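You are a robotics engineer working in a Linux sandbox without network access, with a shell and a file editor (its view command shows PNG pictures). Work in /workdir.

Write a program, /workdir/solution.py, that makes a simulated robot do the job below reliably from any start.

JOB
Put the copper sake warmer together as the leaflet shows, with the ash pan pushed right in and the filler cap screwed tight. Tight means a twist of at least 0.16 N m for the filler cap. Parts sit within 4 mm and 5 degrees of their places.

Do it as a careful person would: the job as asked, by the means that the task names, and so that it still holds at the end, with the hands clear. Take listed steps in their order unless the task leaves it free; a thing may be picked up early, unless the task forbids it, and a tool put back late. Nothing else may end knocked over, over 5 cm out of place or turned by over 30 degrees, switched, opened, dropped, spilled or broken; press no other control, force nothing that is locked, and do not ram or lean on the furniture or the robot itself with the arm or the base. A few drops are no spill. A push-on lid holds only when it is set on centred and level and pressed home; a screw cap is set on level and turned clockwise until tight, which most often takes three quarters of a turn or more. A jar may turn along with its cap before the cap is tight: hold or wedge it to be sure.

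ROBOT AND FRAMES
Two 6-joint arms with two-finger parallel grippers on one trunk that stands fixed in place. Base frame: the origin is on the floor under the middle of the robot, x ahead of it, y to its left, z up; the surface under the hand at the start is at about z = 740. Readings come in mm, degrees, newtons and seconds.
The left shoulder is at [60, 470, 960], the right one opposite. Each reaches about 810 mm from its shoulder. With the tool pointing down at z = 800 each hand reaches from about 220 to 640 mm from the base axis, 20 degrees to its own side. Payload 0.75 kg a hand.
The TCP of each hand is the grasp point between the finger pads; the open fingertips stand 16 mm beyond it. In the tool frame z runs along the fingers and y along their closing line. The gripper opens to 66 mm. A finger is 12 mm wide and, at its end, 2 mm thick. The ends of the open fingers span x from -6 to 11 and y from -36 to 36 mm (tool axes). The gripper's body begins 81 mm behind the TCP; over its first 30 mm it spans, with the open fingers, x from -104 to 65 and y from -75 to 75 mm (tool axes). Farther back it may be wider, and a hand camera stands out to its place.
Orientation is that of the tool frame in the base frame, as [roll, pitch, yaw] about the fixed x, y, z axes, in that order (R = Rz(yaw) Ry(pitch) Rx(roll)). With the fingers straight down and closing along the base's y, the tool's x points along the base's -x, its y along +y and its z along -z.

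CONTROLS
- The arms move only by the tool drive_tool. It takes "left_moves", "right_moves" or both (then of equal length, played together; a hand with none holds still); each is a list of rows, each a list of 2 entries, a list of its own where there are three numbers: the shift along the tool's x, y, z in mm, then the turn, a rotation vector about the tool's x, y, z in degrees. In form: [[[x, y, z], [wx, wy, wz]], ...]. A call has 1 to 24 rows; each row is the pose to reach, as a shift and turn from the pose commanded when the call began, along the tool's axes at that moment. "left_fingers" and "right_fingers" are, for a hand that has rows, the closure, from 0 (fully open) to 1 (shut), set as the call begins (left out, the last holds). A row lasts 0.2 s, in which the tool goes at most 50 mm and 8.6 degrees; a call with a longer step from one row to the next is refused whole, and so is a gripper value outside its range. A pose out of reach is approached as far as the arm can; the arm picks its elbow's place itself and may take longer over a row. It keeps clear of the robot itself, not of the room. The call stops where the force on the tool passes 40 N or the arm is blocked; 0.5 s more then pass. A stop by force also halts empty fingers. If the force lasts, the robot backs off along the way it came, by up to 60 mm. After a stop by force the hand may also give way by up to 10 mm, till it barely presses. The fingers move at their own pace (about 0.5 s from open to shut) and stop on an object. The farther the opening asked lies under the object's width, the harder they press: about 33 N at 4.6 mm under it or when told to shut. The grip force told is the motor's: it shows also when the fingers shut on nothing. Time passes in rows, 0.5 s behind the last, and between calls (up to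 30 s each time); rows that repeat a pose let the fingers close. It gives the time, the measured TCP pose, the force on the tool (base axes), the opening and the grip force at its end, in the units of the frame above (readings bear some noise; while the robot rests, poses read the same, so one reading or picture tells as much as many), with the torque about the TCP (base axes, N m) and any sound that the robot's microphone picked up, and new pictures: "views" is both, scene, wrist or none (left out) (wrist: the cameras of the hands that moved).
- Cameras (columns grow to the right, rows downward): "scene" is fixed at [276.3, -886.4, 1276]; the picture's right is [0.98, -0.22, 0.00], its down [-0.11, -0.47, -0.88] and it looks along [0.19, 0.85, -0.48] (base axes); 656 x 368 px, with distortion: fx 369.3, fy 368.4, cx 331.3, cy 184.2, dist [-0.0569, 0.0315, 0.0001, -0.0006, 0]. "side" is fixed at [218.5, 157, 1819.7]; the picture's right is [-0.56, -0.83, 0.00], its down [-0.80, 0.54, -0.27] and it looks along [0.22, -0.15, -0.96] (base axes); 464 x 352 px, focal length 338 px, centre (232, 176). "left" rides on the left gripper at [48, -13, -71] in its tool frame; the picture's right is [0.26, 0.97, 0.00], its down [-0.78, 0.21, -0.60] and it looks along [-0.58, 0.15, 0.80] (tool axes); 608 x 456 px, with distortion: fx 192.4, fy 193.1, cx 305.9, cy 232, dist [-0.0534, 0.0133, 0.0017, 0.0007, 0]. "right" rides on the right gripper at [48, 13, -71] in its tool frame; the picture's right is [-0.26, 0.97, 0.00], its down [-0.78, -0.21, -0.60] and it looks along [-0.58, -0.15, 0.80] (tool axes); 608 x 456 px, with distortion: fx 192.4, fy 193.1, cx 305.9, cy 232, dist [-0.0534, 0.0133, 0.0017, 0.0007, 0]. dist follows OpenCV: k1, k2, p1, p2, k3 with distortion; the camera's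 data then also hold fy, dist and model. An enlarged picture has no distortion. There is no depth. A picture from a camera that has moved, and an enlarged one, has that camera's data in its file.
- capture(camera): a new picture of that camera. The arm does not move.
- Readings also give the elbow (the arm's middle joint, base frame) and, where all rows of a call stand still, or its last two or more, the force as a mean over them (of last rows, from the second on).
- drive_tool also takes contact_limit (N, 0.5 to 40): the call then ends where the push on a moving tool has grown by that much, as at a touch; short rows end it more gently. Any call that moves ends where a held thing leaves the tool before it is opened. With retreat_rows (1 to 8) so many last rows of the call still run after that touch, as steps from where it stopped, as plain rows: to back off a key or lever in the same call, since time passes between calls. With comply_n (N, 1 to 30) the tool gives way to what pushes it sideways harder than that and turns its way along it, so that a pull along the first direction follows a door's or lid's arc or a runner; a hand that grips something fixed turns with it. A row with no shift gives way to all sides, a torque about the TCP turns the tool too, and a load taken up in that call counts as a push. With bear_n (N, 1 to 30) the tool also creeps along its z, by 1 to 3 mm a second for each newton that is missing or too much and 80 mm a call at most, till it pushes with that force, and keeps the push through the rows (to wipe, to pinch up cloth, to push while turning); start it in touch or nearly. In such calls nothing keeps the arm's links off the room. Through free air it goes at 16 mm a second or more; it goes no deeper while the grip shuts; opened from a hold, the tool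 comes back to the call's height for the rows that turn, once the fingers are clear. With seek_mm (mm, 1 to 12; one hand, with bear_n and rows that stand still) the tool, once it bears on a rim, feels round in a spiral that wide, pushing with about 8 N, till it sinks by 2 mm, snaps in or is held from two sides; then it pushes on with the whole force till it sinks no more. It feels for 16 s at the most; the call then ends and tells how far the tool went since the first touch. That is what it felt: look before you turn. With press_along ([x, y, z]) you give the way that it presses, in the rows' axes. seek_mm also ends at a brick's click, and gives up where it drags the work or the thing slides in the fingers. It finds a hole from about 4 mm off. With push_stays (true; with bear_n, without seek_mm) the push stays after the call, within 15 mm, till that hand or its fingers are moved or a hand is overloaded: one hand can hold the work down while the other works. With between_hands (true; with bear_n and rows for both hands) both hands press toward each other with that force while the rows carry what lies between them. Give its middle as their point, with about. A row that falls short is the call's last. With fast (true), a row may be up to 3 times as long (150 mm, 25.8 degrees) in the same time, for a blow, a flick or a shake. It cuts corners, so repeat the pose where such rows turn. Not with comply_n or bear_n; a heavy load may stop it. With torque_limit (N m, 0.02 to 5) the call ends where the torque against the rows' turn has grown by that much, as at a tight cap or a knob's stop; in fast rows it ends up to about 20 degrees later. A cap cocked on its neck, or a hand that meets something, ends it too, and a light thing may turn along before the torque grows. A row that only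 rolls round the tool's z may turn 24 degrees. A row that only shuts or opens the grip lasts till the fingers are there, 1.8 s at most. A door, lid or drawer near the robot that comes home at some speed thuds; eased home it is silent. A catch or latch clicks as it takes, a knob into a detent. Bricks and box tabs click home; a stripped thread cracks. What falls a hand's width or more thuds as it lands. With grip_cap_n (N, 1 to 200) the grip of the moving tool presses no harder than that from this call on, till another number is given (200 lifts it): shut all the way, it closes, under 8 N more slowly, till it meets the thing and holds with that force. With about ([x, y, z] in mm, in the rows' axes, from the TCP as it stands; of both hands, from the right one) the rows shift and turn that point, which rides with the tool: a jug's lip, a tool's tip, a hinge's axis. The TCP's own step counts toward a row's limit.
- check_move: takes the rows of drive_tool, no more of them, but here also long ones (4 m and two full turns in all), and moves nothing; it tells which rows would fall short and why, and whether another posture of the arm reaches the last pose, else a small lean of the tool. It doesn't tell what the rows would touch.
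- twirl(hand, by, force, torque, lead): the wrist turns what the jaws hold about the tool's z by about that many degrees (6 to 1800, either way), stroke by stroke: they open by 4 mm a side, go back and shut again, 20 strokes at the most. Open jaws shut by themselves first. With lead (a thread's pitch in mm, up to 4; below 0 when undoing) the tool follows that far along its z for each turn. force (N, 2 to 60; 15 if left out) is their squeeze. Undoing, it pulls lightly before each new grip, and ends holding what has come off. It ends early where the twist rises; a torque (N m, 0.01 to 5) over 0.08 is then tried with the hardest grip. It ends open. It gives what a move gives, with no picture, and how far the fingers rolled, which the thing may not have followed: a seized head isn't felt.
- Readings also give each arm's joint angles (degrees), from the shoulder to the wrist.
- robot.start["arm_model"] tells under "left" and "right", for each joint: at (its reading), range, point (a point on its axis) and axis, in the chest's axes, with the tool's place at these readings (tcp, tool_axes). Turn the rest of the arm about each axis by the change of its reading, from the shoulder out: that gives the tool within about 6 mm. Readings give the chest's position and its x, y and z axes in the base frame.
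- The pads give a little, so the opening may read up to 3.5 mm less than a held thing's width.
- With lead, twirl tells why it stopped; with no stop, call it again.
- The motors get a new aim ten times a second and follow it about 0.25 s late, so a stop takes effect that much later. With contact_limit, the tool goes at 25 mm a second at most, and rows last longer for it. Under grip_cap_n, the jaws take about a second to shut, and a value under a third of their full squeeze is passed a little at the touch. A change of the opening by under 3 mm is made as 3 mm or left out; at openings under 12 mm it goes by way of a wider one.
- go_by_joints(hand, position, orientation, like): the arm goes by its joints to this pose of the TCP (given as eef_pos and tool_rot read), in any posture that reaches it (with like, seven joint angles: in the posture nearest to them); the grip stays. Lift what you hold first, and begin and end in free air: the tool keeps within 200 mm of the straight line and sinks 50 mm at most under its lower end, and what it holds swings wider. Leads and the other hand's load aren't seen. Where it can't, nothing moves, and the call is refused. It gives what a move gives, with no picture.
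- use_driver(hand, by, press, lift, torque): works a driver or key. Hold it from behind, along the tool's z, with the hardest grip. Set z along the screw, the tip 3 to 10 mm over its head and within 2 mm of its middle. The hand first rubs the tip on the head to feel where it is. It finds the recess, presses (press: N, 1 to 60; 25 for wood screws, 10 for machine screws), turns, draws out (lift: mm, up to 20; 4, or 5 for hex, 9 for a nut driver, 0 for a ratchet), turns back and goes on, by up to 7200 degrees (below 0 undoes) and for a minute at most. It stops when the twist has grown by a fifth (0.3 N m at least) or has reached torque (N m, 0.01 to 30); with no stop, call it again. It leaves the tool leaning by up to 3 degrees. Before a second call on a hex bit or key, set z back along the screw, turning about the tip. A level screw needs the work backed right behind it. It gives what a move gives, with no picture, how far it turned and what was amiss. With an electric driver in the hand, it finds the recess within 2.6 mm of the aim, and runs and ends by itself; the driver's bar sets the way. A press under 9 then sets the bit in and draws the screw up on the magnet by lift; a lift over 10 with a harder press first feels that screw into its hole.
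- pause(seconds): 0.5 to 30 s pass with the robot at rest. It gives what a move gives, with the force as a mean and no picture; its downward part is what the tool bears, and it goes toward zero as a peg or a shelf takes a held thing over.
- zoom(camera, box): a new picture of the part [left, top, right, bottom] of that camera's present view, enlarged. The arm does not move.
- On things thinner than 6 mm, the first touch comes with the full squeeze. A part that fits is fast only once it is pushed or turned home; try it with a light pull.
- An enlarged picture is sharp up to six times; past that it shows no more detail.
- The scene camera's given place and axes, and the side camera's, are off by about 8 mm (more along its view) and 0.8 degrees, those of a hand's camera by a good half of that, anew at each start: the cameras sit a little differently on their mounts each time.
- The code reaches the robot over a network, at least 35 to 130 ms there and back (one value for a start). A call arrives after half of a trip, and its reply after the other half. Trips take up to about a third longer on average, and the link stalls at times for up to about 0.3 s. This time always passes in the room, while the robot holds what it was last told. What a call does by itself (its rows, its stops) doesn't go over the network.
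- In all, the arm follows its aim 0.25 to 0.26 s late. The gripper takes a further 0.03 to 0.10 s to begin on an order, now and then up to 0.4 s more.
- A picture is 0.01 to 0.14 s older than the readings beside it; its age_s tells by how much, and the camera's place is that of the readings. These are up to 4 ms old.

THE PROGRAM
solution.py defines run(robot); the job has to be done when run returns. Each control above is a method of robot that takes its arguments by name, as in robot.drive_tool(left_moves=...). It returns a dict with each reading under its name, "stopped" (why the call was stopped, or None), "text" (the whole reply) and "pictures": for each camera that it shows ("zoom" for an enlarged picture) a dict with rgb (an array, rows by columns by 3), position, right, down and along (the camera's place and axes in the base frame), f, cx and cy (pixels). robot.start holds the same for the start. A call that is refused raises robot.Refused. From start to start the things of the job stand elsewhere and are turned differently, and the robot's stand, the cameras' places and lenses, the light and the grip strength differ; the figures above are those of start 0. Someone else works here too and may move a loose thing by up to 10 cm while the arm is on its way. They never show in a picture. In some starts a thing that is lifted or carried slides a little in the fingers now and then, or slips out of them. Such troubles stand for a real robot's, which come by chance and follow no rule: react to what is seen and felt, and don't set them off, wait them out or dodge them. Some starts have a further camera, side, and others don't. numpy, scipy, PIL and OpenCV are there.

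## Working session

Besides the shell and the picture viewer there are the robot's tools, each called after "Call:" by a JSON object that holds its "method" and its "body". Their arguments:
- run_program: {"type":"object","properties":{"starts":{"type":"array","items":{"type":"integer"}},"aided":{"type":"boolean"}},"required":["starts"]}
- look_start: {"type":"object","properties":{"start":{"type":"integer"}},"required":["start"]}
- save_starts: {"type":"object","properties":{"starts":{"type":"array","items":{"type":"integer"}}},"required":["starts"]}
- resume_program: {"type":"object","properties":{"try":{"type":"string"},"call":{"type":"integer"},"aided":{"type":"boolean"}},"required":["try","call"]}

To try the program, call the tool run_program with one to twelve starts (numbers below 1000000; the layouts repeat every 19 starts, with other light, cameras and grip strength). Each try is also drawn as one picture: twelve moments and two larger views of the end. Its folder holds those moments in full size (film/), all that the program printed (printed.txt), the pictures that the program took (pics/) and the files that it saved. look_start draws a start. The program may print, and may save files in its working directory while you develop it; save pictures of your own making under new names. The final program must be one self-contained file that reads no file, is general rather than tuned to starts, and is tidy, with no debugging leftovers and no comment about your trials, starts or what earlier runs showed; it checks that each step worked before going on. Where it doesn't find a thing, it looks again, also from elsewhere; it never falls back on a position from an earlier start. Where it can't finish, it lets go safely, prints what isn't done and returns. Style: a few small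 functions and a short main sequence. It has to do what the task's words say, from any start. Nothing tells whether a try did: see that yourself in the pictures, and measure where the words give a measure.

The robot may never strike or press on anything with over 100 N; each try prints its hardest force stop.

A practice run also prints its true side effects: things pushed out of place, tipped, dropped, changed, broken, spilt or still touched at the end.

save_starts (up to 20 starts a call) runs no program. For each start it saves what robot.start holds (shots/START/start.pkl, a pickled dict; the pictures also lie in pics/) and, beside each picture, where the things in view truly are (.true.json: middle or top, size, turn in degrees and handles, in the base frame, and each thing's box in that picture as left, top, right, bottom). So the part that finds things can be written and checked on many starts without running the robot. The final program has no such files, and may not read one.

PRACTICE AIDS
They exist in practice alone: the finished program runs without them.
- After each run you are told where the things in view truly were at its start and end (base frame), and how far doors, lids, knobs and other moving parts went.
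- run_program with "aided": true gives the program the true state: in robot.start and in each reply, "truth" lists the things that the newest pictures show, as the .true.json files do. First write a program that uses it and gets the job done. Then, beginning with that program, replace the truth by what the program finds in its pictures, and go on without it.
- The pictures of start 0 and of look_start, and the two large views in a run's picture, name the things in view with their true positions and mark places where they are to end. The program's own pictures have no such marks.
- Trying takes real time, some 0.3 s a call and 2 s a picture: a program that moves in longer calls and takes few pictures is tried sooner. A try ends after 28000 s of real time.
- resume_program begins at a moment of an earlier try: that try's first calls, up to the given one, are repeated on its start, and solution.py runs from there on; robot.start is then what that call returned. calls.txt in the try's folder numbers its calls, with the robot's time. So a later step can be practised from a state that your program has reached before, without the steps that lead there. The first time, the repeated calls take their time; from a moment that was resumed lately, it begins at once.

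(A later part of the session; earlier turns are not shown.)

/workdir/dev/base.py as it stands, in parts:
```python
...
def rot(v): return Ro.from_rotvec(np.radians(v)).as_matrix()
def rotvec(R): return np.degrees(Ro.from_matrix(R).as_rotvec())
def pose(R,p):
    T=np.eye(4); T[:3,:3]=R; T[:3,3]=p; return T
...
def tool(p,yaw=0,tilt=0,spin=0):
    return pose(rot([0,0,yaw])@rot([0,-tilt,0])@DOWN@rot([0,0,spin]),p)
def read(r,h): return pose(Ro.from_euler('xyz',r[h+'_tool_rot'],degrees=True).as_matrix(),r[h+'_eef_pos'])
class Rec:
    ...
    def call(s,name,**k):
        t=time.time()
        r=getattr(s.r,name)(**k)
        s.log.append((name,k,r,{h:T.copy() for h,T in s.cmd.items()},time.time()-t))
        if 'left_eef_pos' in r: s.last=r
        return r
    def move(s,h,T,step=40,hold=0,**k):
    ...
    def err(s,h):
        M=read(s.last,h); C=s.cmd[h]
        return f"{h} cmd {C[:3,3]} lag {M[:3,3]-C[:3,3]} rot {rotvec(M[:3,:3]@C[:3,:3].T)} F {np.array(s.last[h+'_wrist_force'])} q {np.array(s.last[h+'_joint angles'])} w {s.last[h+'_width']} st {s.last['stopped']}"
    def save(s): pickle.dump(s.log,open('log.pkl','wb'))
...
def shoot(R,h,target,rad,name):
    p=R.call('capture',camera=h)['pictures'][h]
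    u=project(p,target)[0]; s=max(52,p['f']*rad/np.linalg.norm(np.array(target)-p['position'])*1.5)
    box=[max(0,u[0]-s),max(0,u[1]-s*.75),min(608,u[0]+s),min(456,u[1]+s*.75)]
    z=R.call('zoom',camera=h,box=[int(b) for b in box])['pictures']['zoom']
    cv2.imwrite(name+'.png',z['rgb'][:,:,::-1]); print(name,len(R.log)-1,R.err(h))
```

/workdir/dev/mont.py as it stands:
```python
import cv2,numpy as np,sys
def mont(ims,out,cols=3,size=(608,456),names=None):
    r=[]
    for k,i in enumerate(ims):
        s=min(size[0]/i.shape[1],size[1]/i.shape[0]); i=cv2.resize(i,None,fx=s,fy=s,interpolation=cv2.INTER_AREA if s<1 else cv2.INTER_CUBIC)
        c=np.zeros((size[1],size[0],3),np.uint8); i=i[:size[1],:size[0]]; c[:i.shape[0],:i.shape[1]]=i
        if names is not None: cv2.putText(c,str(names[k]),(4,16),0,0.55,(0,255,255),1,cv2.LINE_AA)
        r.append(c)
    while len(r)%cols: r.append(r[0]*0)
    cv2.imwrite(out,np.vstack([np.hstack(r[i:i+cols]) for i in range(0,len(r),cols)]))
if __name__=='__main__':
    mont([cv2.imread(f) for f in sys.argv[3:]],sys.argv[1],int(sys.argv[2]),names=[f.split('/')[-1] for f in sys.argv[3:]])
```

View /workdir/pics/a.png

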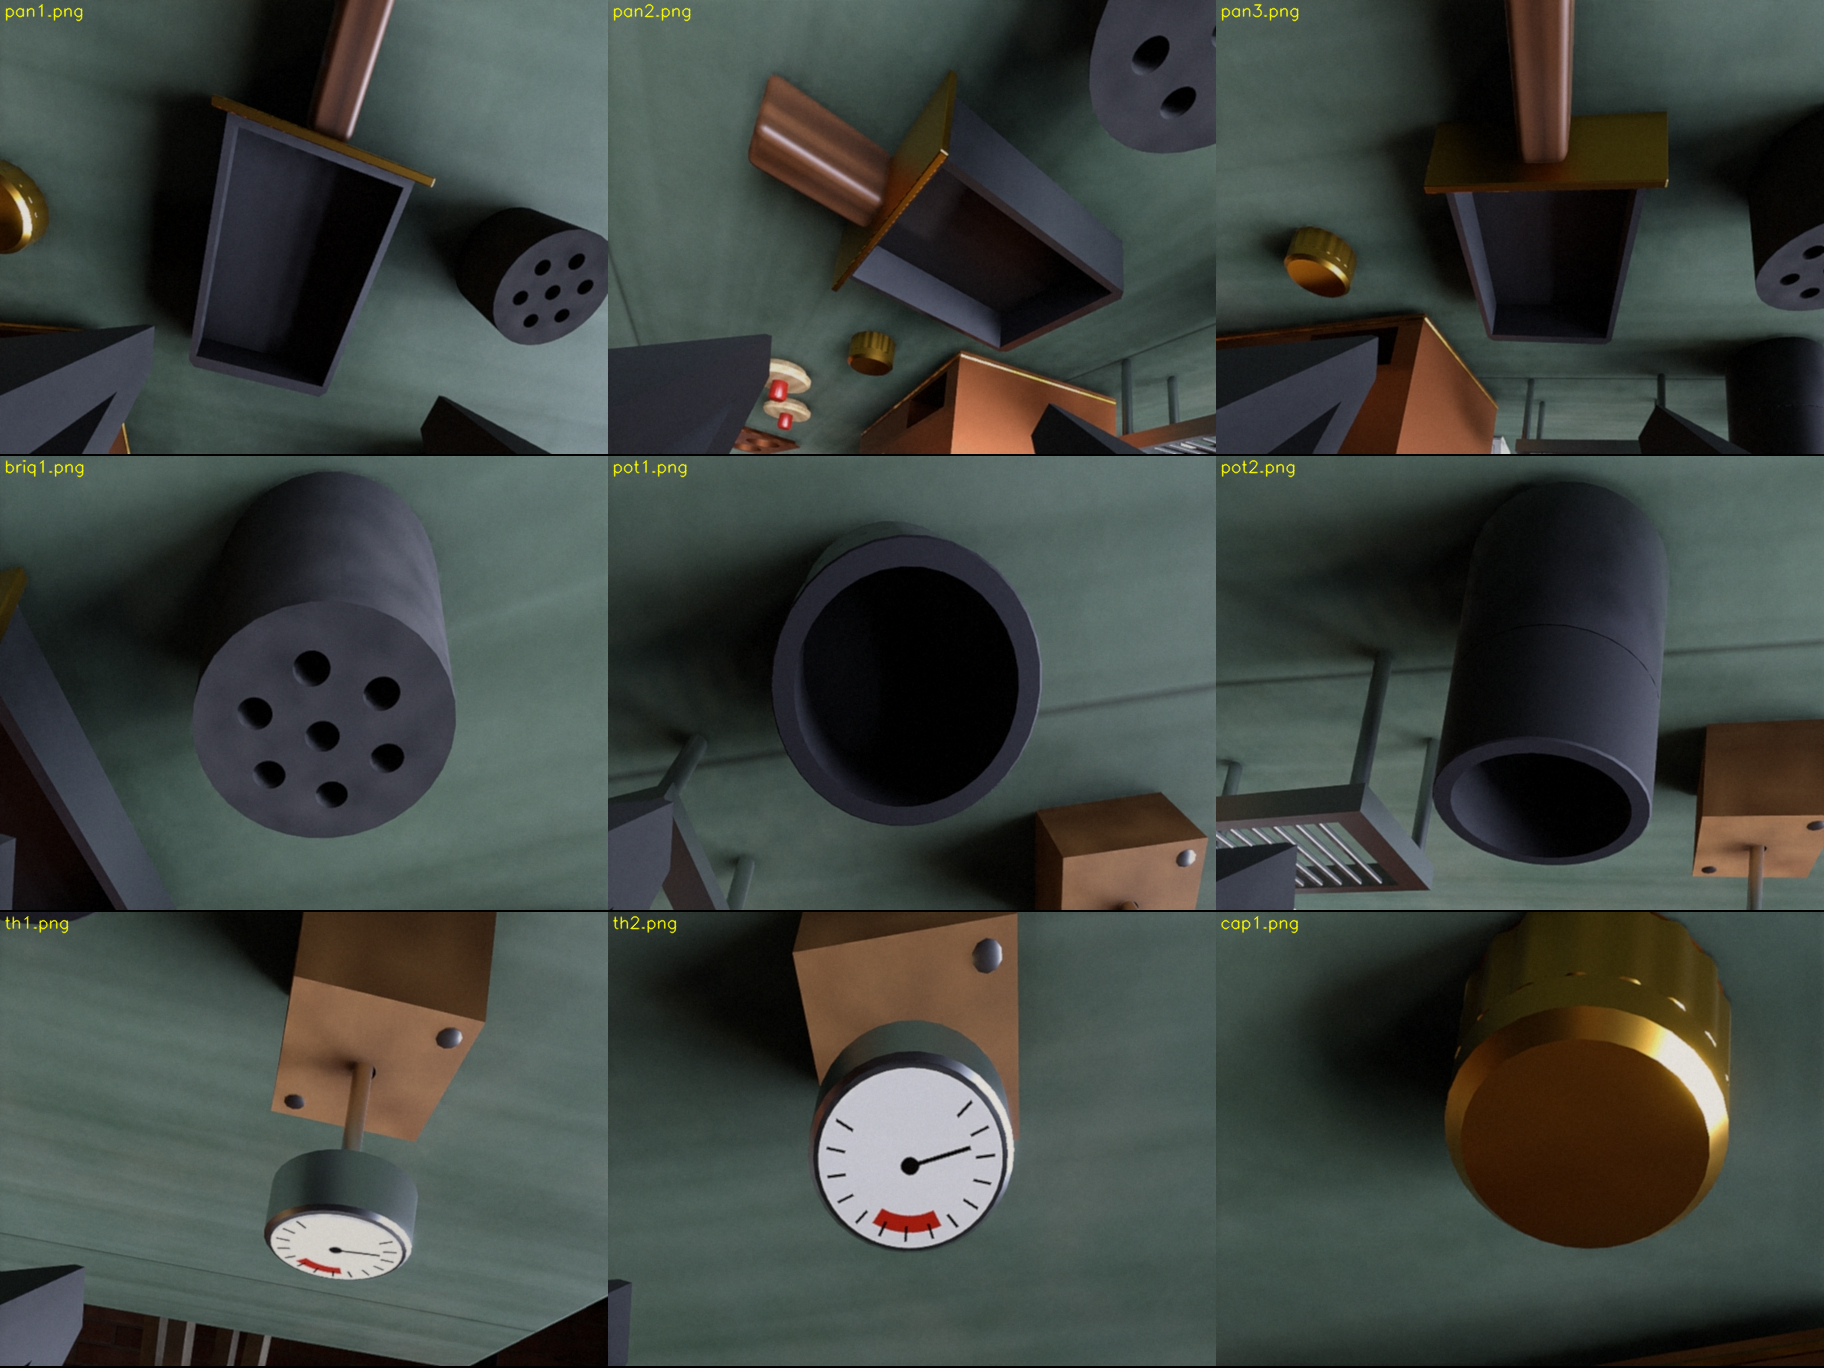

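View /workdir/pics/b.png

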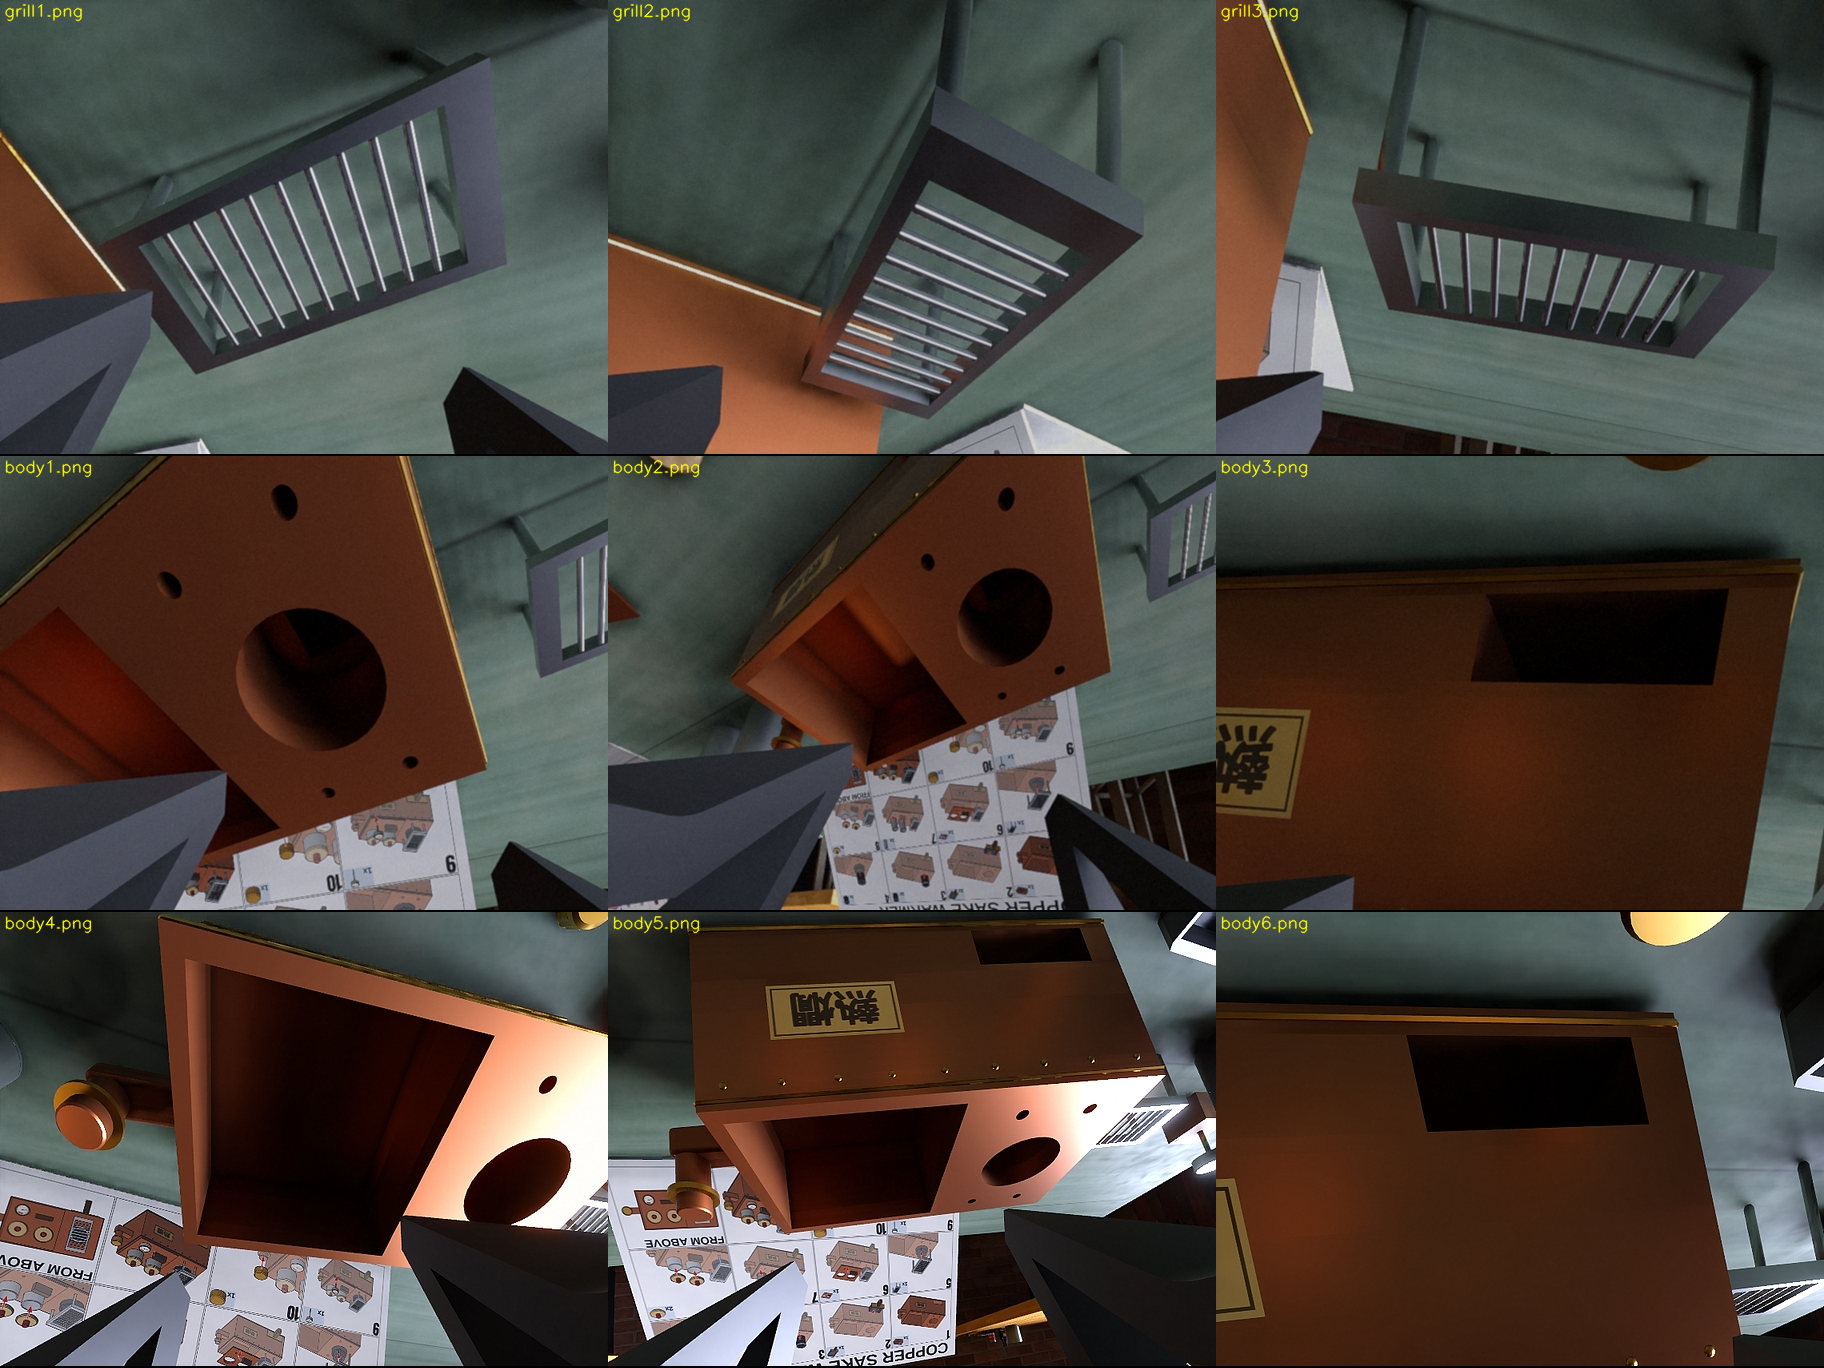

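View /workdir/pics/c.png

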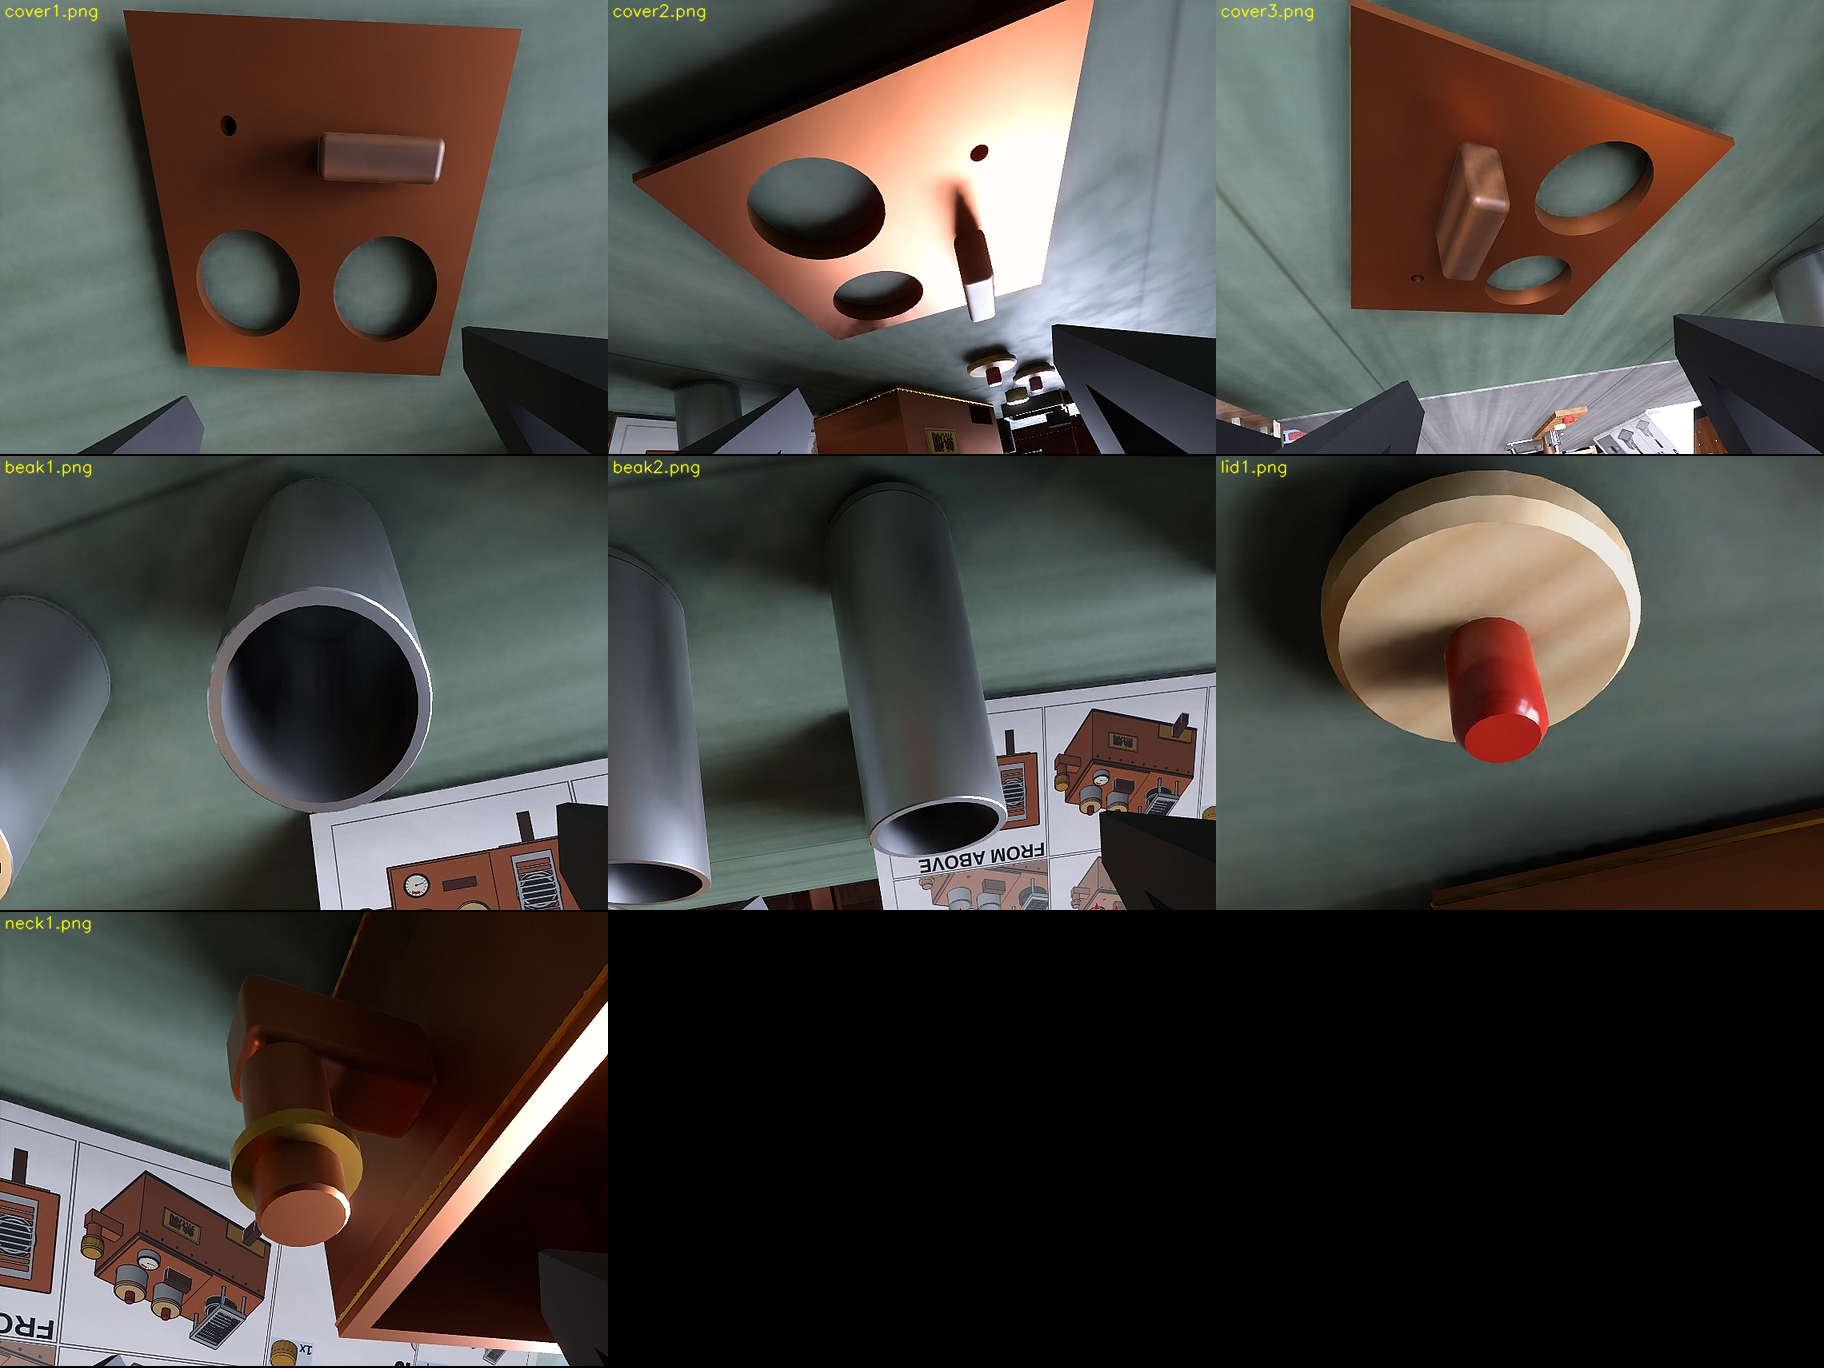

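```bash
cd /workdir; cat > solution.py <<'E'
import sys; sys.path.insert(0,'/workdir/dev')
from base import *
def run(robot):
    R=Rec(robot)
    try: go(R)
    finally: R.save()
def go(R):
    L,Rr='left','right'
    R.move(L,tool([330,350,1050]))
    R.move(Rr,tool([560,-200,1000],yaw=15,tilt=35))
    shoot(R,Rr,[745,-30,800],60,'leaf1')
    shoot(R,Rr,[745,-130,800],60,'leaf2')
    shoot(R,Rr,[745,-250,800],60,'leaf3')
    r=R.move(Rr,tool([575,-150,920],yaw=20,tilt=25),right_fingers=1,views='wrist'); print(R.err(Rr))
    r=R.move(Rr,tool([575,-150,850],yaw=20,tilt=25),views='wrist',step=15); print(R.err(Rr))
    for y in range(-155,-250,-8):
        r=R.move(Rr,tool([575,y,850],yaw=20,tilt=25),step=4); print(R.err(Rr))
        if r['stopped']: break
    R.call('capture',camera=Rr)
    T=R.cmd[Rr].copy(); T[1,3]+=15; R.move(Rr,T); T[2,3]=1000; R.move(Rr,T,views='both')
E
```

```text
(no output)
```

Call:
{"method": "run_program", "body": {"starts": [0]}}

```text
start 0: the program ran to its end; ended at 24 s after 25 calls; force stops 0; side effects: none; picture: runs/005_start0/film.png
truly, at the start (base frame, mm): copper warmer body middle [568.0, -74.0, 809.0], turned -84.0 degrees; ash pan middle [412.0, 155.0, 755.0], turned -95.0 degrees; iron fire pot middle [546.0, 289.0, 778.0], turned -104.0 degrees; charcoal briquette middle [412.0, 253.0, 763.0], turned -69.0 degrees; snack grill middle [594.0, 175.0, 772.0], turned 5.0 degrees; bath cover middle [380.0, -369.0, 757.0], turned -106.0 degrees; tin beaker middle [607.0, -323.0, 798.0], turned -64.0 degrees; beaker lid middle [387.0, -62.0, 754.0], turned -103.0 degrees; tin beaker middle [611.0, -430.0, 798.0], turned -95.0 degrees; beaker lid middle [411.0, -153.0, 754.0], turned -59.0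 degrees; sake thermometer middle [629.0, 354.0, 786.0], turned -90.0 degrees; filler cap middle [433.0, 33.0, 749.0], turned -89.0 degrees
truly, at the end (base frame, mm): copper warmer body middle [580.0, -140.0, 809.0], turned -86.0 degrees; ash pan middle [412.0, 155.0, 755.0], turned -95.0 degrees; iron fire pot middle [546.0, 289.0, 778.0], turned -104.0 degrees; charcoal briquette middle [412.0, 253.0, 763.0], turned -69.0 degrees; snack grill middle [594.0, 175.0, 772.0], turned 5.0 degrees; bath cover middle [380.0, -369.0, 757.0], turned -106.0 degrees; tin beaker middle [607.0, -323.0, 798.0], turned -64.0 degrees; beaker lid middle [387.0, -62.0, 754.0], turned -103.0 degrees; tin beaker middle [611.0, -430.0, 798.0], turned -95.0 degrees; beaker lid middle [411.0, -153.0, 754.0], turned -59.0 degrees; sake thermometer middle [629.0, 354.0, 786.0], turned -90.0 degrees; filler cap middle [433.0, 33.0, 749.0], turned -89.0 degrees; sake warmer leaflet middle [803.0, -148.0, 873.0], turned -93.0 degrees
 4 right cmd [ 560. -200. 1000.] lag [-2.9 -1.9 -1.2] rot [-0.1  0.9 -0.3] F [-9.7 -5.8 -1.2] q [ 31.6  20.8   0.   79.8 -12.7  47.2  22.9] w 65.9 st None
leaf2 6 right cmd [ 560. -200. 1000.] lag [-2.9 -1.9 -1.2] rot [-0.1  0.9 -0.3] F [-9.7 -5.8 -1.2] q [ 31.6  20.8   0.   79.8 -12.7  47.2  22.9] w 65.9 st None
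leaf3 8 right cmd [ 560. -200. 1000.] lag [-2.9 -1.9 -1.2] rot [-0.1  0.9 -0.3] F [-9.7 -5.8 -1.2] q [ 31.6  20.8   0.   79.8 -12.7  47.2  22.9] w 65.9 st None
right cmd [ 575. -150.  920.] lag [-1.4 -2.5  0.5] rot [-0.   0.1 -0.3] F [-12.8  -8.3  -0.4] q [33.6 37.1  0.  64.8 -7.2 54.1 16.8] w 0.0 st None
right cmd [ 575. -150.  850.] lag [1.1 0.3 5.4] rot [ 0.4 -0.2 -0.2] F [1.4 1.2 3.9] q [33.7 41.8  0.  69.3 -8.1 44.6 18.4] w 0.0 st None
right cmd [ 575. -155.  850.] lag [-0.4  3.1  0.8] rot [ 0.1  0.1 -0.1] F [3.7 3.7 1.8] q [33.6 41.8  0.  70.1 -8.1 44.  18.2] w 0.0 st None
right cmd [ 575. -163.  850.] lag [-1.4  2.4 -7.5] rot [-0.4  0.7 -0.1] F [10.5  6.6 -1.1] q [32.8 41.8  0.  71.6 -7.8 43.3 17.5] w 0.0 st None
right cmd [ 575. -171.  850.] lag [ -2.7   1.7 -14.2] rot [-0.7  1.3 -0.1] F [14.8  9.9 -3.3] q [32.1 41.6  0.  73.3 -7.4 42.3 16.6] w 0.0 st None
right cmd [ 575. -179.  850.] lag [ -2.8   1.6 -14.3] rot [-0.7  1.3 -0.1] F [14.7  9.4 -4.9] q [31.3 40.7  0.  74.8 -7.  41.6 15.7] w 0.0 st None
right cmd [ 575. -187.  850.] lag [ -2.8   2.2 -13.5] rot [-0.6  1.3 -0. ] F [13.8  9.  -4.1] q [30.6 39.9  0.  76.2 -6.6 40.9 14.7] w 0.0 st None
right cmd [ 575. -195.  850.] lag [ -2.7   1.8 -13.7] rot [-0.6  1.3 -0. ] F [14.5  8.9 -4.2] q [29.7 39.2  0.  77.6 -6.2 40.1 13.7] w 0.0 st None
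right cmd [ 575. -203.  850.] lag [ -3.8   4.3 -12.3] rot [-0.4  1.2  0.2] F [13.9  9.5 -3.8] q [29.2 38.3  0.  79.  -5.7 39.3 12.6] w 0.0 st None
right cmd [ 575. -211.  850.] lag [ -6.   11.4 -10.7] rot [-0.1  1.1  0.8] F [14.6 10.7 -3.6] q [29.  37.7  0.  79.9 -4.8 38.8 11.3] w 0.0 st None
right cmd [ 575. -219.  850.] lag [-8.4 17.6 -8.3] rot [0.1 0.9 1.5] F [13.7 12.1 -3. ] q [28.8 36.7  0.  81.2 -4.2 38.1 10.2] w 0.0 st None
right cmd [ 575. -227.  850.] lag [-10.2  24.5  -6.5] rot [0.3 0.7 2.2] F [13.5 13.7 -2.7] q [28.7 36.   0.  82.2 -3.6 37.4  9.1] w 0.0 st None
right cmd [ 575. -235.  850.] lag [-12.   31.9  -4.6] rot [0.6 0.4 2.7] F [13.7 15.9 -1.1] q [28.6 35.4  0.  83.2 -2.9 36.8  7.9] w 0.0 st None
right cmd [ 575. -243.  850.] lag [-14.5  38.5  -2.3] rot [0.9 0.2 3.3] F [12.5 16.5 -2.3] q [28.4 34.5  0.  84.3 -2.2 36.1  6.7] w 0.0 st None
```

```bash
cd /workdir/runs/005_start0; ls pics | grep png | tr '\n' ' '; python3 - <<'E'
import pickle,sys,cv2
sys.path.insert(0,'/workdir/dev')
from mont import mont
L=pickle.load(open('log.pkl','rb'))
print(L[-5][2]['text'])
ims=[cv2.imread(f'leaf{i}.png')[::-1,::-1] for i in (1,2,3)]
n=['l1','l2','l3']
for k,l in enumerate(L):
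    if k>8:
        for c,p in l[2].get('pictures',{}).items(): ims.append(p['rgb'][:,:,::-1]); n.append(f'{k}{c}')
mont(ims,'/workdir/pics/a.png',3,names=n)
E
```

```text
000_left.png 000_right.png 000_scene.png 000_side.png 003_right.png 004_zoom.png 005_right.png 006_zoom.png 007_right.png 008_zoom.png 009_right.png 011_right.png 026_right.png 029_right.png 029_scene.png clock: 20.6
left_eef_pos: [329.6, 349.3, 1049.4]
left_tool_rot: [-179.6, -0.1, 180.0]
left_wrist_force: [2.4, -2.0, -0.4]
left_wrist_torque: [0.01, -0.11, 0.01]
left_width: 65.9
left_grasp_force: 0.1
left_joint angles: [23.8, -12.0, 0.0, 105.2, 0.4, 86.9, 23.7]
left_elbow: [56.0, 471.9, 1265.8]
right_eef_pos: [563.0, -203.1, 845.4]
right_tool_rot: [179.2, 24.8, -157.6]
right_wrist_force: [13.7, 15.9, -1.1]
right_wrist_torque: [-0.44, 0.29, -0.02]
right_width: 0.0
right_grasp_force: 26.0
right_joint angles: [28.6, 35.4, 0.0, 83.2, -2.9, 36.8, 7.9]
right_elbow: [254.9, -364.1, 1170.0]
right joints allow a turn about the tool's z of: [160.0, -180.0]
chest position: [-0.1, 0.3, 960.2]
chest axes: [[1.0, 0.0, 0.0], [0.0, 1.0, -0.0002], [0.0, 0.0002, 1.0]]
```

View /workdir/pics/a.png

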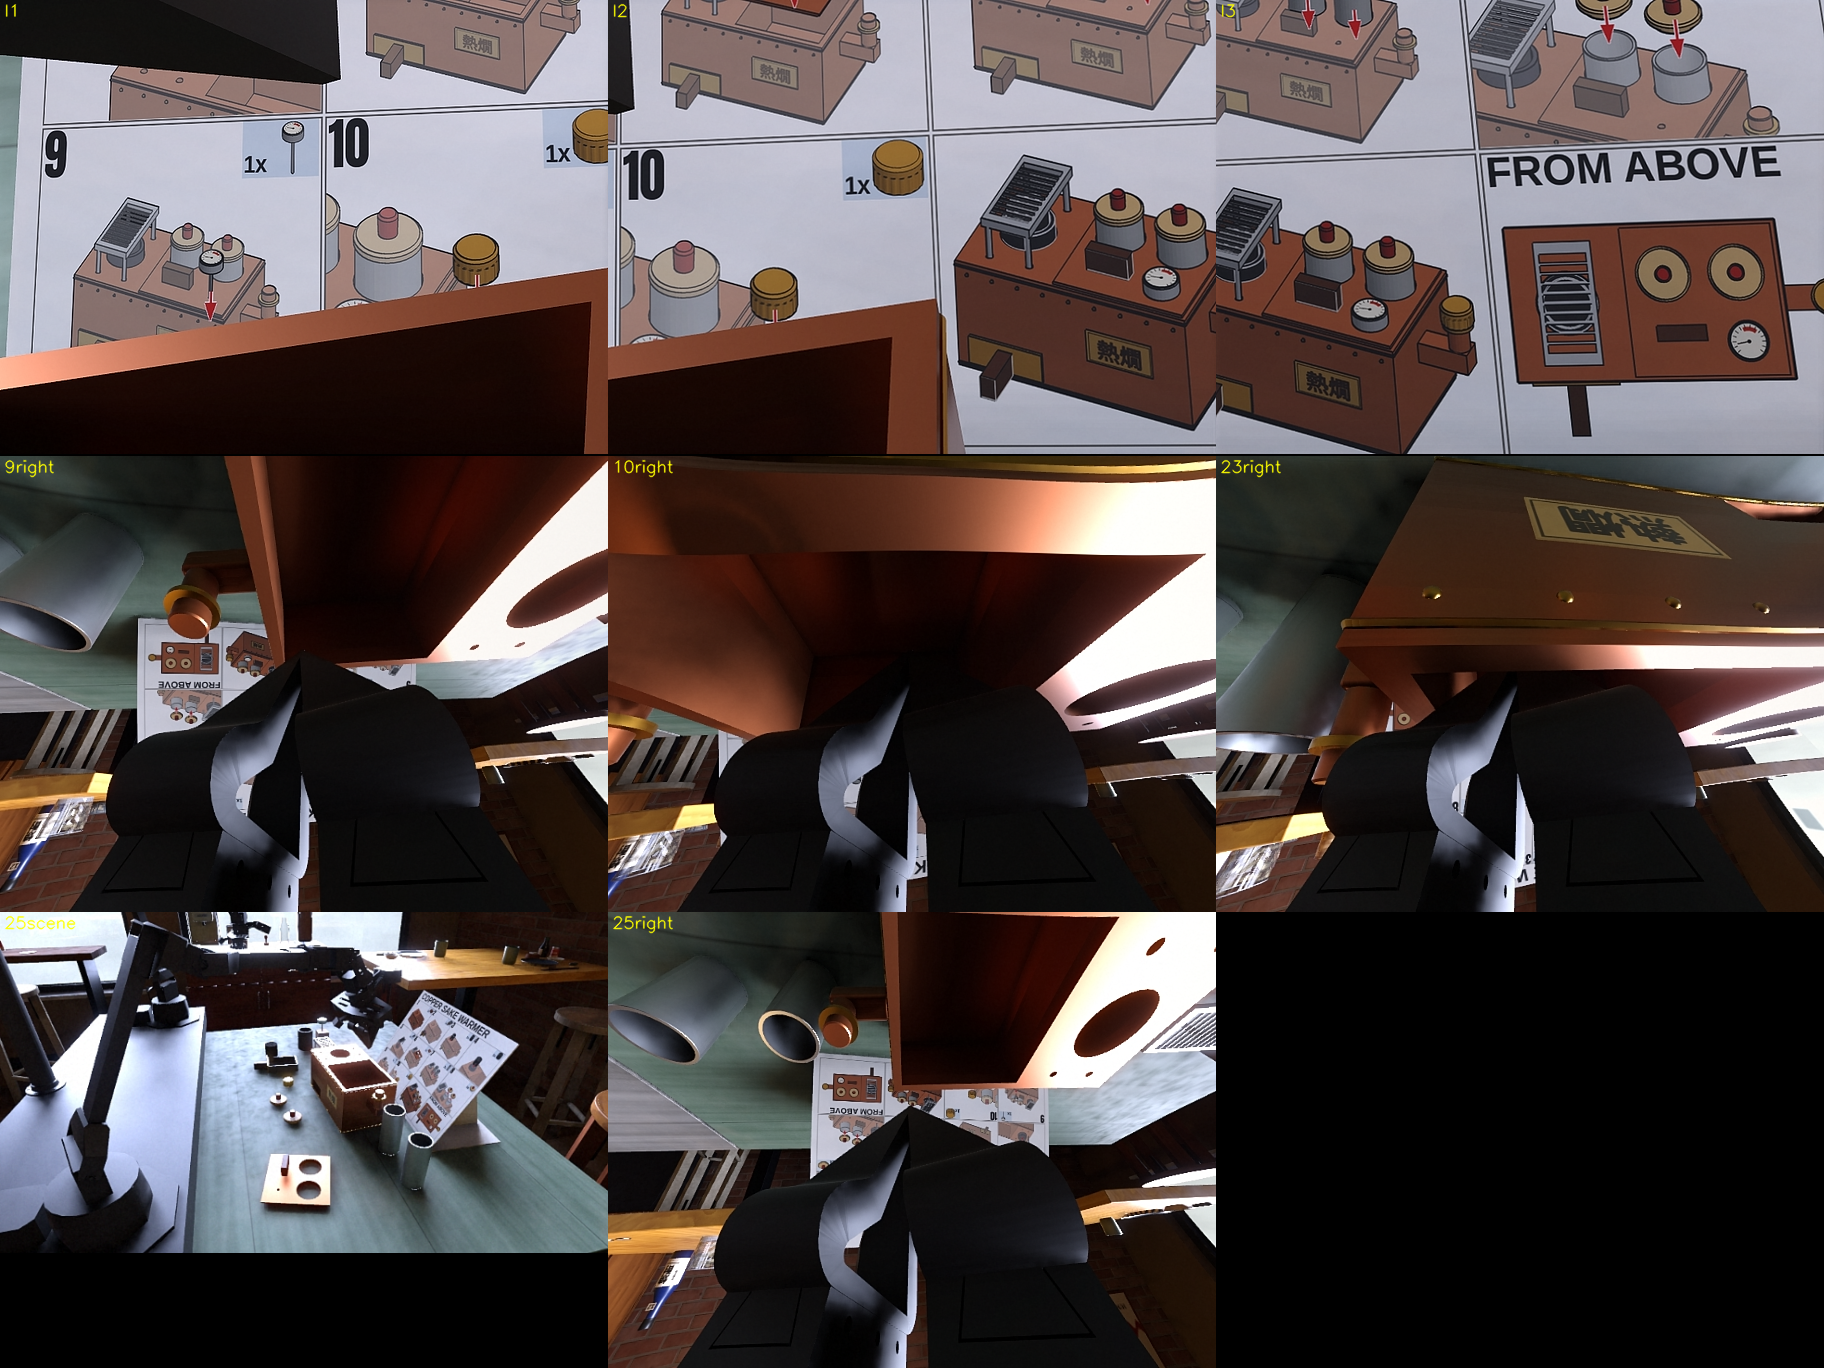

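```bash
cd /workdir; cat >> dev/base.py <<'E'
class Kin:
    def __init__(s,start,h):
        m=start['arm_model'][h]; k=[0,1,3,4,5,6]; s.k=k
        s.at=np.array(m['at'])[k]; s.pt=np.array(m['point'])[k]+[0,0,960]; s.ax=np.array(m['axis'])[k]; s.ax/=np.linalg.norm(s.ax,axis=1)[:,None]
        s.range=np.array(m['range'])[k]
        u,_,vt=np.linalg.svd(np.array(m['tool_axes']).T); s.T0=pose(u@vt,np.array(m['tcp'])+[0,0,960])
    def fk(s,q,jac=False):
        T=np.eye(4); A=[];P=[]
        for a,p,d in zip(s.ax,s.pt,q-s.at):
            A.append(T[:3,:3]@a); P.append(T[:3,:3]@p+T[:3,3]); R=rot(a*d); T=T@pose(R,p-R@p)
        T=T@s.T0
        if not jac: return T
        A=np.array(A);P=np.array(P)
        return T,np.vstack([np.cross(A,T[:3,3]-P).T,A.T])
    def ik(s,T,q):
        q=np.array(q,float)
        for i in range(30):
            F,J=s.fk(q,True); e=np.r_[T[:3,3]-F[:3,3],np.radians(rotvec(T[:3,:3]@F[:3,:3].T))*200]
            J=J*np.array([1,1,1,200,200,200])[:,None]
            d=np.degrees(np.linalg.solve(J.T@J+np.eye(6)*1,J.T@e)); q+=d*min(1,20/max(1e-9,abs(d).max()))
            if abs(d).max()<1e-4: break
        return q
E
cat > solution.py <<'E'
import sys; sys.path.insert(0,'/workdir/dev')
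from base import *
def run(robot):
    R=Rec(robot)
    try: go(R)
    finally: R.save()
def go(R):
    L,Rr='left','right'
    def tr():
        r=R.call('capture',camera='side'); print('   ',[(t['centre'],t['yaw']) for t in r['truth'] if 'body' in t['name']])
    R.move(L,tool([330,350,1050]))
    R.move(Rr,tool([560,-200,1000],yaw=15,tilt=35)); tr()
    r=R.move(Rr,tool([575,-150,920],yaw=20,tilt=25),right_fingers=1,views='wrist'); print(R.err(Rr)); tr()
    r=R.move(Rr,tool([575,-150,850],yaw=20,tilt=25),views='wrist',step=15); print(R.err(Rr)); tr()
    for y in range(-155,-260,-16):
        r=R.move(Rr,tool([575,y,850],yaw=20,tilt=25),step=4); print(R.err(Rr)); tr()
        if r['stopped']: break
    r=R.move(Rr,tool([575,-150,855],yaw=20,tilt=25),step=10); print(R.err(Rr)); tr()
    for x in range(560,470,-10):
        r=R.move(Rr,tool([x,-150,855],yaw=20,tilt=10),step=4); print(R.err(Rr)); tr()
        if r['stopped']: break
    T=R.cmd[Rr].copy(); T[0,3]+=25; R.move(Rr,T); T[2,3]=1000; R.move(Rr,T,views='both')
E
python3 - <<'E'
import sys; sys.path.insert(0,'/workdir/dev')
from base import *
np.set_printoptions(precision=2)
for run,h,rng in (('003_start0','left',range(11,64,2)),('005_start0','right',range(9,22))):
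    L=pickle.load(open(f'/workdir/runs/{run}/log.pkl','rb'))
    K=Kin(L[0][2],h)
    for i in rng:
        r=L[i][2]
        if 'left_eef_pos' not in r: continue
        q=np.array(r[h+'_joint angles'])[K.k]; M=read(r,h)
        qm=K.ik(M,q); qc=K.ik(L[i][3][h],q)
        T,J=K.fk(qm,True); tau=J.T@np.r_[np.array(r[h+'_wrist_force'])/1000,r[h+'_wrist_torque']]
        print(i,'qm-q',qm-q,'lag',qc-qm,'tau',tau)
E
```

```text
11 qm-q [ 0.03  0.08 -0.11 -0.05  0.05  0.08] lag [ 0.17  0.65 -0.79 -0.11 -0.16 -0.14] tau [ 0.51  1.86  4.43  0.12  3.34 -0.03]
13 qm-q [ 0.02  0.05 -0.1  -0.01  0.05 -0.03] lag [ 0.03  0.59 -0.7  -0.16  0.23 -0.07] tau [ 0.11  1.84  4.63 -0.03  3.17  0.03]
15 qm-q [ 0.05 -0.    0.03 -0.08  0.    0.01] lag [-0.11  0.57 -0.69 -0.09  0.32 -0.12] tau [ 0.51  1.69  4.7   0.14  3.39 -0.  ]
17 qm-q [ 0.01  0.05 -0.15 -0.01  0.11 -0.03] lag [-0.05  0.48 -0.58 -0.16  0.22 -0.06] tau [0.54 1.62 4.55 0.17 3.33 0.04]
19 qm-q [ 0.04 -0.06  0.05 -0.04  0.   -0.  ] lag [ 0.2  -0.36  0.39 -0.13 -0.18  0.19] tau [-0.38 -1.62 -2.91 -0.22 -1.71  0.  ]
21 qm-q [-0.01  0.08 -0.11 -0.01  0.11 -0.06] lag [ 0.23 -1.24  0.36 -0.16 -0.27  0.23] tau [-0.09 -0.69 -4.84 -0.08 -4.03 -0.01]
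23 qm-q [-0.   -0.    0.01  0.   -0.02  0.05] lag [ 0.21 -1.17  0.11 -0.17 -0.09  0.11] tau [-0.27 -1.15 -5.15 -0.11 -4.05 -0.01]
25 qm-q [ 0.05  0.01 -0.03 -0.06  0.02  0.09] lag [ 0.26 -1.28  0.38 -0.11 -0.17  0.16] tau [-0.07 -1.55 -5.48 -0.08 -4.07 -0.03]
27 qm-q [ 0.01  0.02 -0.17  0.05  0.11  0.06] lag [ 0.   -0.5  -0.41 -0.22  0.18 -0.1 ] tau [-0.03  2.18  2.84 -0.04  1.27  0.02]
29 qm-q [-0.01  0.06 -0.21  0.01  0.16 -0.05] lag [-0.11 -0.29  0.03 -0.18 -0.11 -0.12] tau [0.37 0.7  0.87 0.1  0.33 0.01]
31 qm-q [ 0.04  0.13 -0.17  0.01  0.14 -0.  ] lag [-0.14 -0.6   0.55 -0.18 -0.32 -0.24] tau [ 0.53 -0.32 -0.51  0.21 -0.31  0.04]
33 qm-q [ 0.01  0.1  -0.04  0.02  0.05 -0.04] lag [-0.08 -1.05  0.43 -0.19 -0.26 -0.08] tau [-0.04 -0.96 -4.29 -0.06 -3.26  0.03]
35 qm-q [-0.03 -0.01 -0.04  0.06  0.07  0.01] lag [-0.09 -1.27  0.38 -0.23 -0.2  -0.09] tau [ 0.31 -0.79 -5.03  0.07 -4.    0.01]
37 qm-q [-0.02  0.08 -0.12  0.02  0.14  0.03] lag [ 0.26 -0.63 -0.4  -0.19  0.15  0.26] tau [ 0.58  2.7   2.55  0.19  0.68 -0.  ]
39 qm-q [ 0.03 -0.    0.03 -0.04 -0.05  0.08] lag [ 0.26  0.1  -0.43 -0.13  0.18  0.16] tau [-0.04  2.06  3.66 -0.05  2.1  -0.06]
41 qm-q [-0.03 -0.03  0.01 -0.01 -0.08 -0.07] lag [ 0.27  0.6  -0.74 -0.15  0.27  0.26] tau [ 0.22  1.74  4.68  0.04  3.3  -0.  ]
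43 qm-q [-0.04  0.    0.01  0.06  0.02 -0.08] lag [ 0.33  0.44 -0.39 -0.23  0.14  0.31] tau [-0.01  1.76  4.58 -0.02  3.23 -0.03]
45 qm-q [ 0.02  0.08 -0.17 -0.03  0.13 -0.02] lag [-0.08 -0.32  0.75 -0.14 -0.44 -0.08] tau [ 0.1  -1.42 -2.69  0.04 -1.61  0.02]
47 qm-q [ 0.05  0.04 -0.01 -0.    0.02  0.1 ] lag [-0.08 -0.6   0.25 -0.16 -0.16 -0.19] tau [ 0.1   0.1  -1.32  0.02 -1.34 -0.  ]
49 qm-q [ 0.04  0.01  0.01 -0.    0.03  0.1 ] lag [-0.08 -0.54 -0.2  -0.16  0.23 -0.18] tau [ 0.19  1.18  0.42  0.07 -0.43  0.06]
51 qm-q [-0.02  0.02 -0.16  0.04  0.09 -0.06] lag [-0.02 -0.51 -0.29 -0.21  0.07 -0.03] tau [-0.    2.55  2.8  -0.03  1.05  0.03]
53 qm-q [-0.05 -0.07  0.02  0.06 -0.03 -0.09] lag [ 0.02 -0.34 -0.46 -0.23  0.21  0.01] tau [-0.43  2.52  3.09 -0.18  1.33  0.05]
55 qm-q [-0.03  0.08 -0.12  0.01  0.05 -0.07] lag [-0.   -0.47  0.58 -0.18 -0.48 -0.01] tau [ 0.19 -1.52 -3.15  0.08 -1.99  0.02]
57 qm-q [ 0.08  0.03  0.02  0.02  0.01 -0.06] lag [-0.02 -0.48  0.6  -0.19 -0.35 -0.03] tau [ 0.18 -1.54 -3.53  0.05 -2.33  0.03]
59 qm-q [ 0.05  0.1  -0.13  0.01  0.14  0.  ] lag [ 0.02 -0.59  0.59 -0.18 -0.37  0.01] tau [-0.02 -1.89 -3.75 -0.02 -2.3  -0.01]
61 qm-q [0.06 0.02 0.01 0.01 0.06 0.02] lag [ 0.   -0.55  0.46 -0.18 -0.29 -0.  ] tau [ 0.22 -1.16 -3.32  0.09 -2.29  0.02]
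63 qm-q [ 0.03 -0.03  0.06  0.06 -0.    0.09] lag [ 0.03 -0.46 -0.39 -0.23  0.26 -0.07] tau [-0.61  2.28  2.06 -0.26  0.44  0.02]
9 qm-q [ 0.05 -0.03  0.03  0.02  0.02  0.08] lag [ 0.1   0.52 -0.8   0.09  0.16 -0.26] tau [-0.18  0.63  3.64 -0.01  2.59 -0.04]
10 qm-q [-0.02 -0.03  0.07  0.07 -0.11 -0.02] lag [ 0.08  0.4   0.27 -0.24 -0.31  0.04] tau [ 0.11 -2.33 -1.71  0.07 -0.42  0.08]
11 qm-q [-0.02  0.05 -0.07  0.05  0.16 -0.  ] lag [-0.28 -0.25  0.67 -0.02 -0.53 -0.29] tau [ 0.68 -1.4  -1.9  -0.   -0.84 -0.02]
12 qm-q [ 0.06  0.01  0.03 -0.03 -0.04  0.03] lag [-0.3  -1.07  0.69  0.08 -0.47 -0.45] tau [ 0.09 -0.52 -3.07 -0.17 -1.89 -0.02]
13 qm-q [-0.   -0.03  0.01 -0.03  0.03 -0.02] lag [-0.29 -1.66  0.57  0.02 -0.35 -0.38] tau [ 0.6   0.   -4.09 -0.11 -2.76 -0.05]
14 qm-q [ 0.03  0.05  0.08 -0.1  -0.1  -0.  ] lag [-0.3  -1.64  0.49  0.06 -0.29 -0.41] tau [ 0.54  0.95 -3.51 -0.06 -2.6  -0.07]
15 qm-q [-0.02  0.05  0.01  0.01 -0.05 -0.04] lag [-0.32 -1.61  0.58 -0.06 -0.39 -0.33] tau [ 0.68  0.65 -3.48 -0.05 -2.43 -0.07]
16 qm-q [ 0.05  0.01  0.05  0.02 -0.02 -0.05] lag [-0.29 -1.6   0.5  -0.04 -0.32 -0.31] tau [ 0.56  0.58 -3.72 -0.1  -2.56 -0.07]
17 qm-q [ 0.    0.05 -0.01  0.03  0.11 -0.  ] lag [-0.54 -1.45  0.47 -0.11 -0.32 -0.29] tau [ 1.07  0.43 -3.78  0.05 -2.51 -0.04]
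18 qm-q [ 0.05 -0.05  0.12 -0.1  -0.03  0.12] lag [-1.2  -1.43  0.69 -0.41 -0.33 -0.18] tau [ 1.45  0.26 -4.18  0.12 -2.66 -0.03]
19 qm-q [ 0.04  0.04  0.1   0.02 -0.08 -0.07] lag [-1.82 -1.17  0.62 -0.63 -0.19 -0.  ] tau [ 2.41  0.02 -4.32  0.28 -2.64 -0.06]
20 qm-q [-0.    0.05  0.07 -0.04 -0.02 -0.06] lag [-2.52 -1.11  0.8  -0.66 -0.12 -0.06] tau [ 3.24 -0.19 -4.62  0.45 -2.76 -0.06]
21 qm-q [-0.02  0.   -0.05 -0.08 -0.02  0.06] lag [-3.26 -1.07  1.02 -0.77 -0.08 -0.17] tau [ 4.32 -1.16 -5.53  0.62 -3.06 -0.1 ]
```

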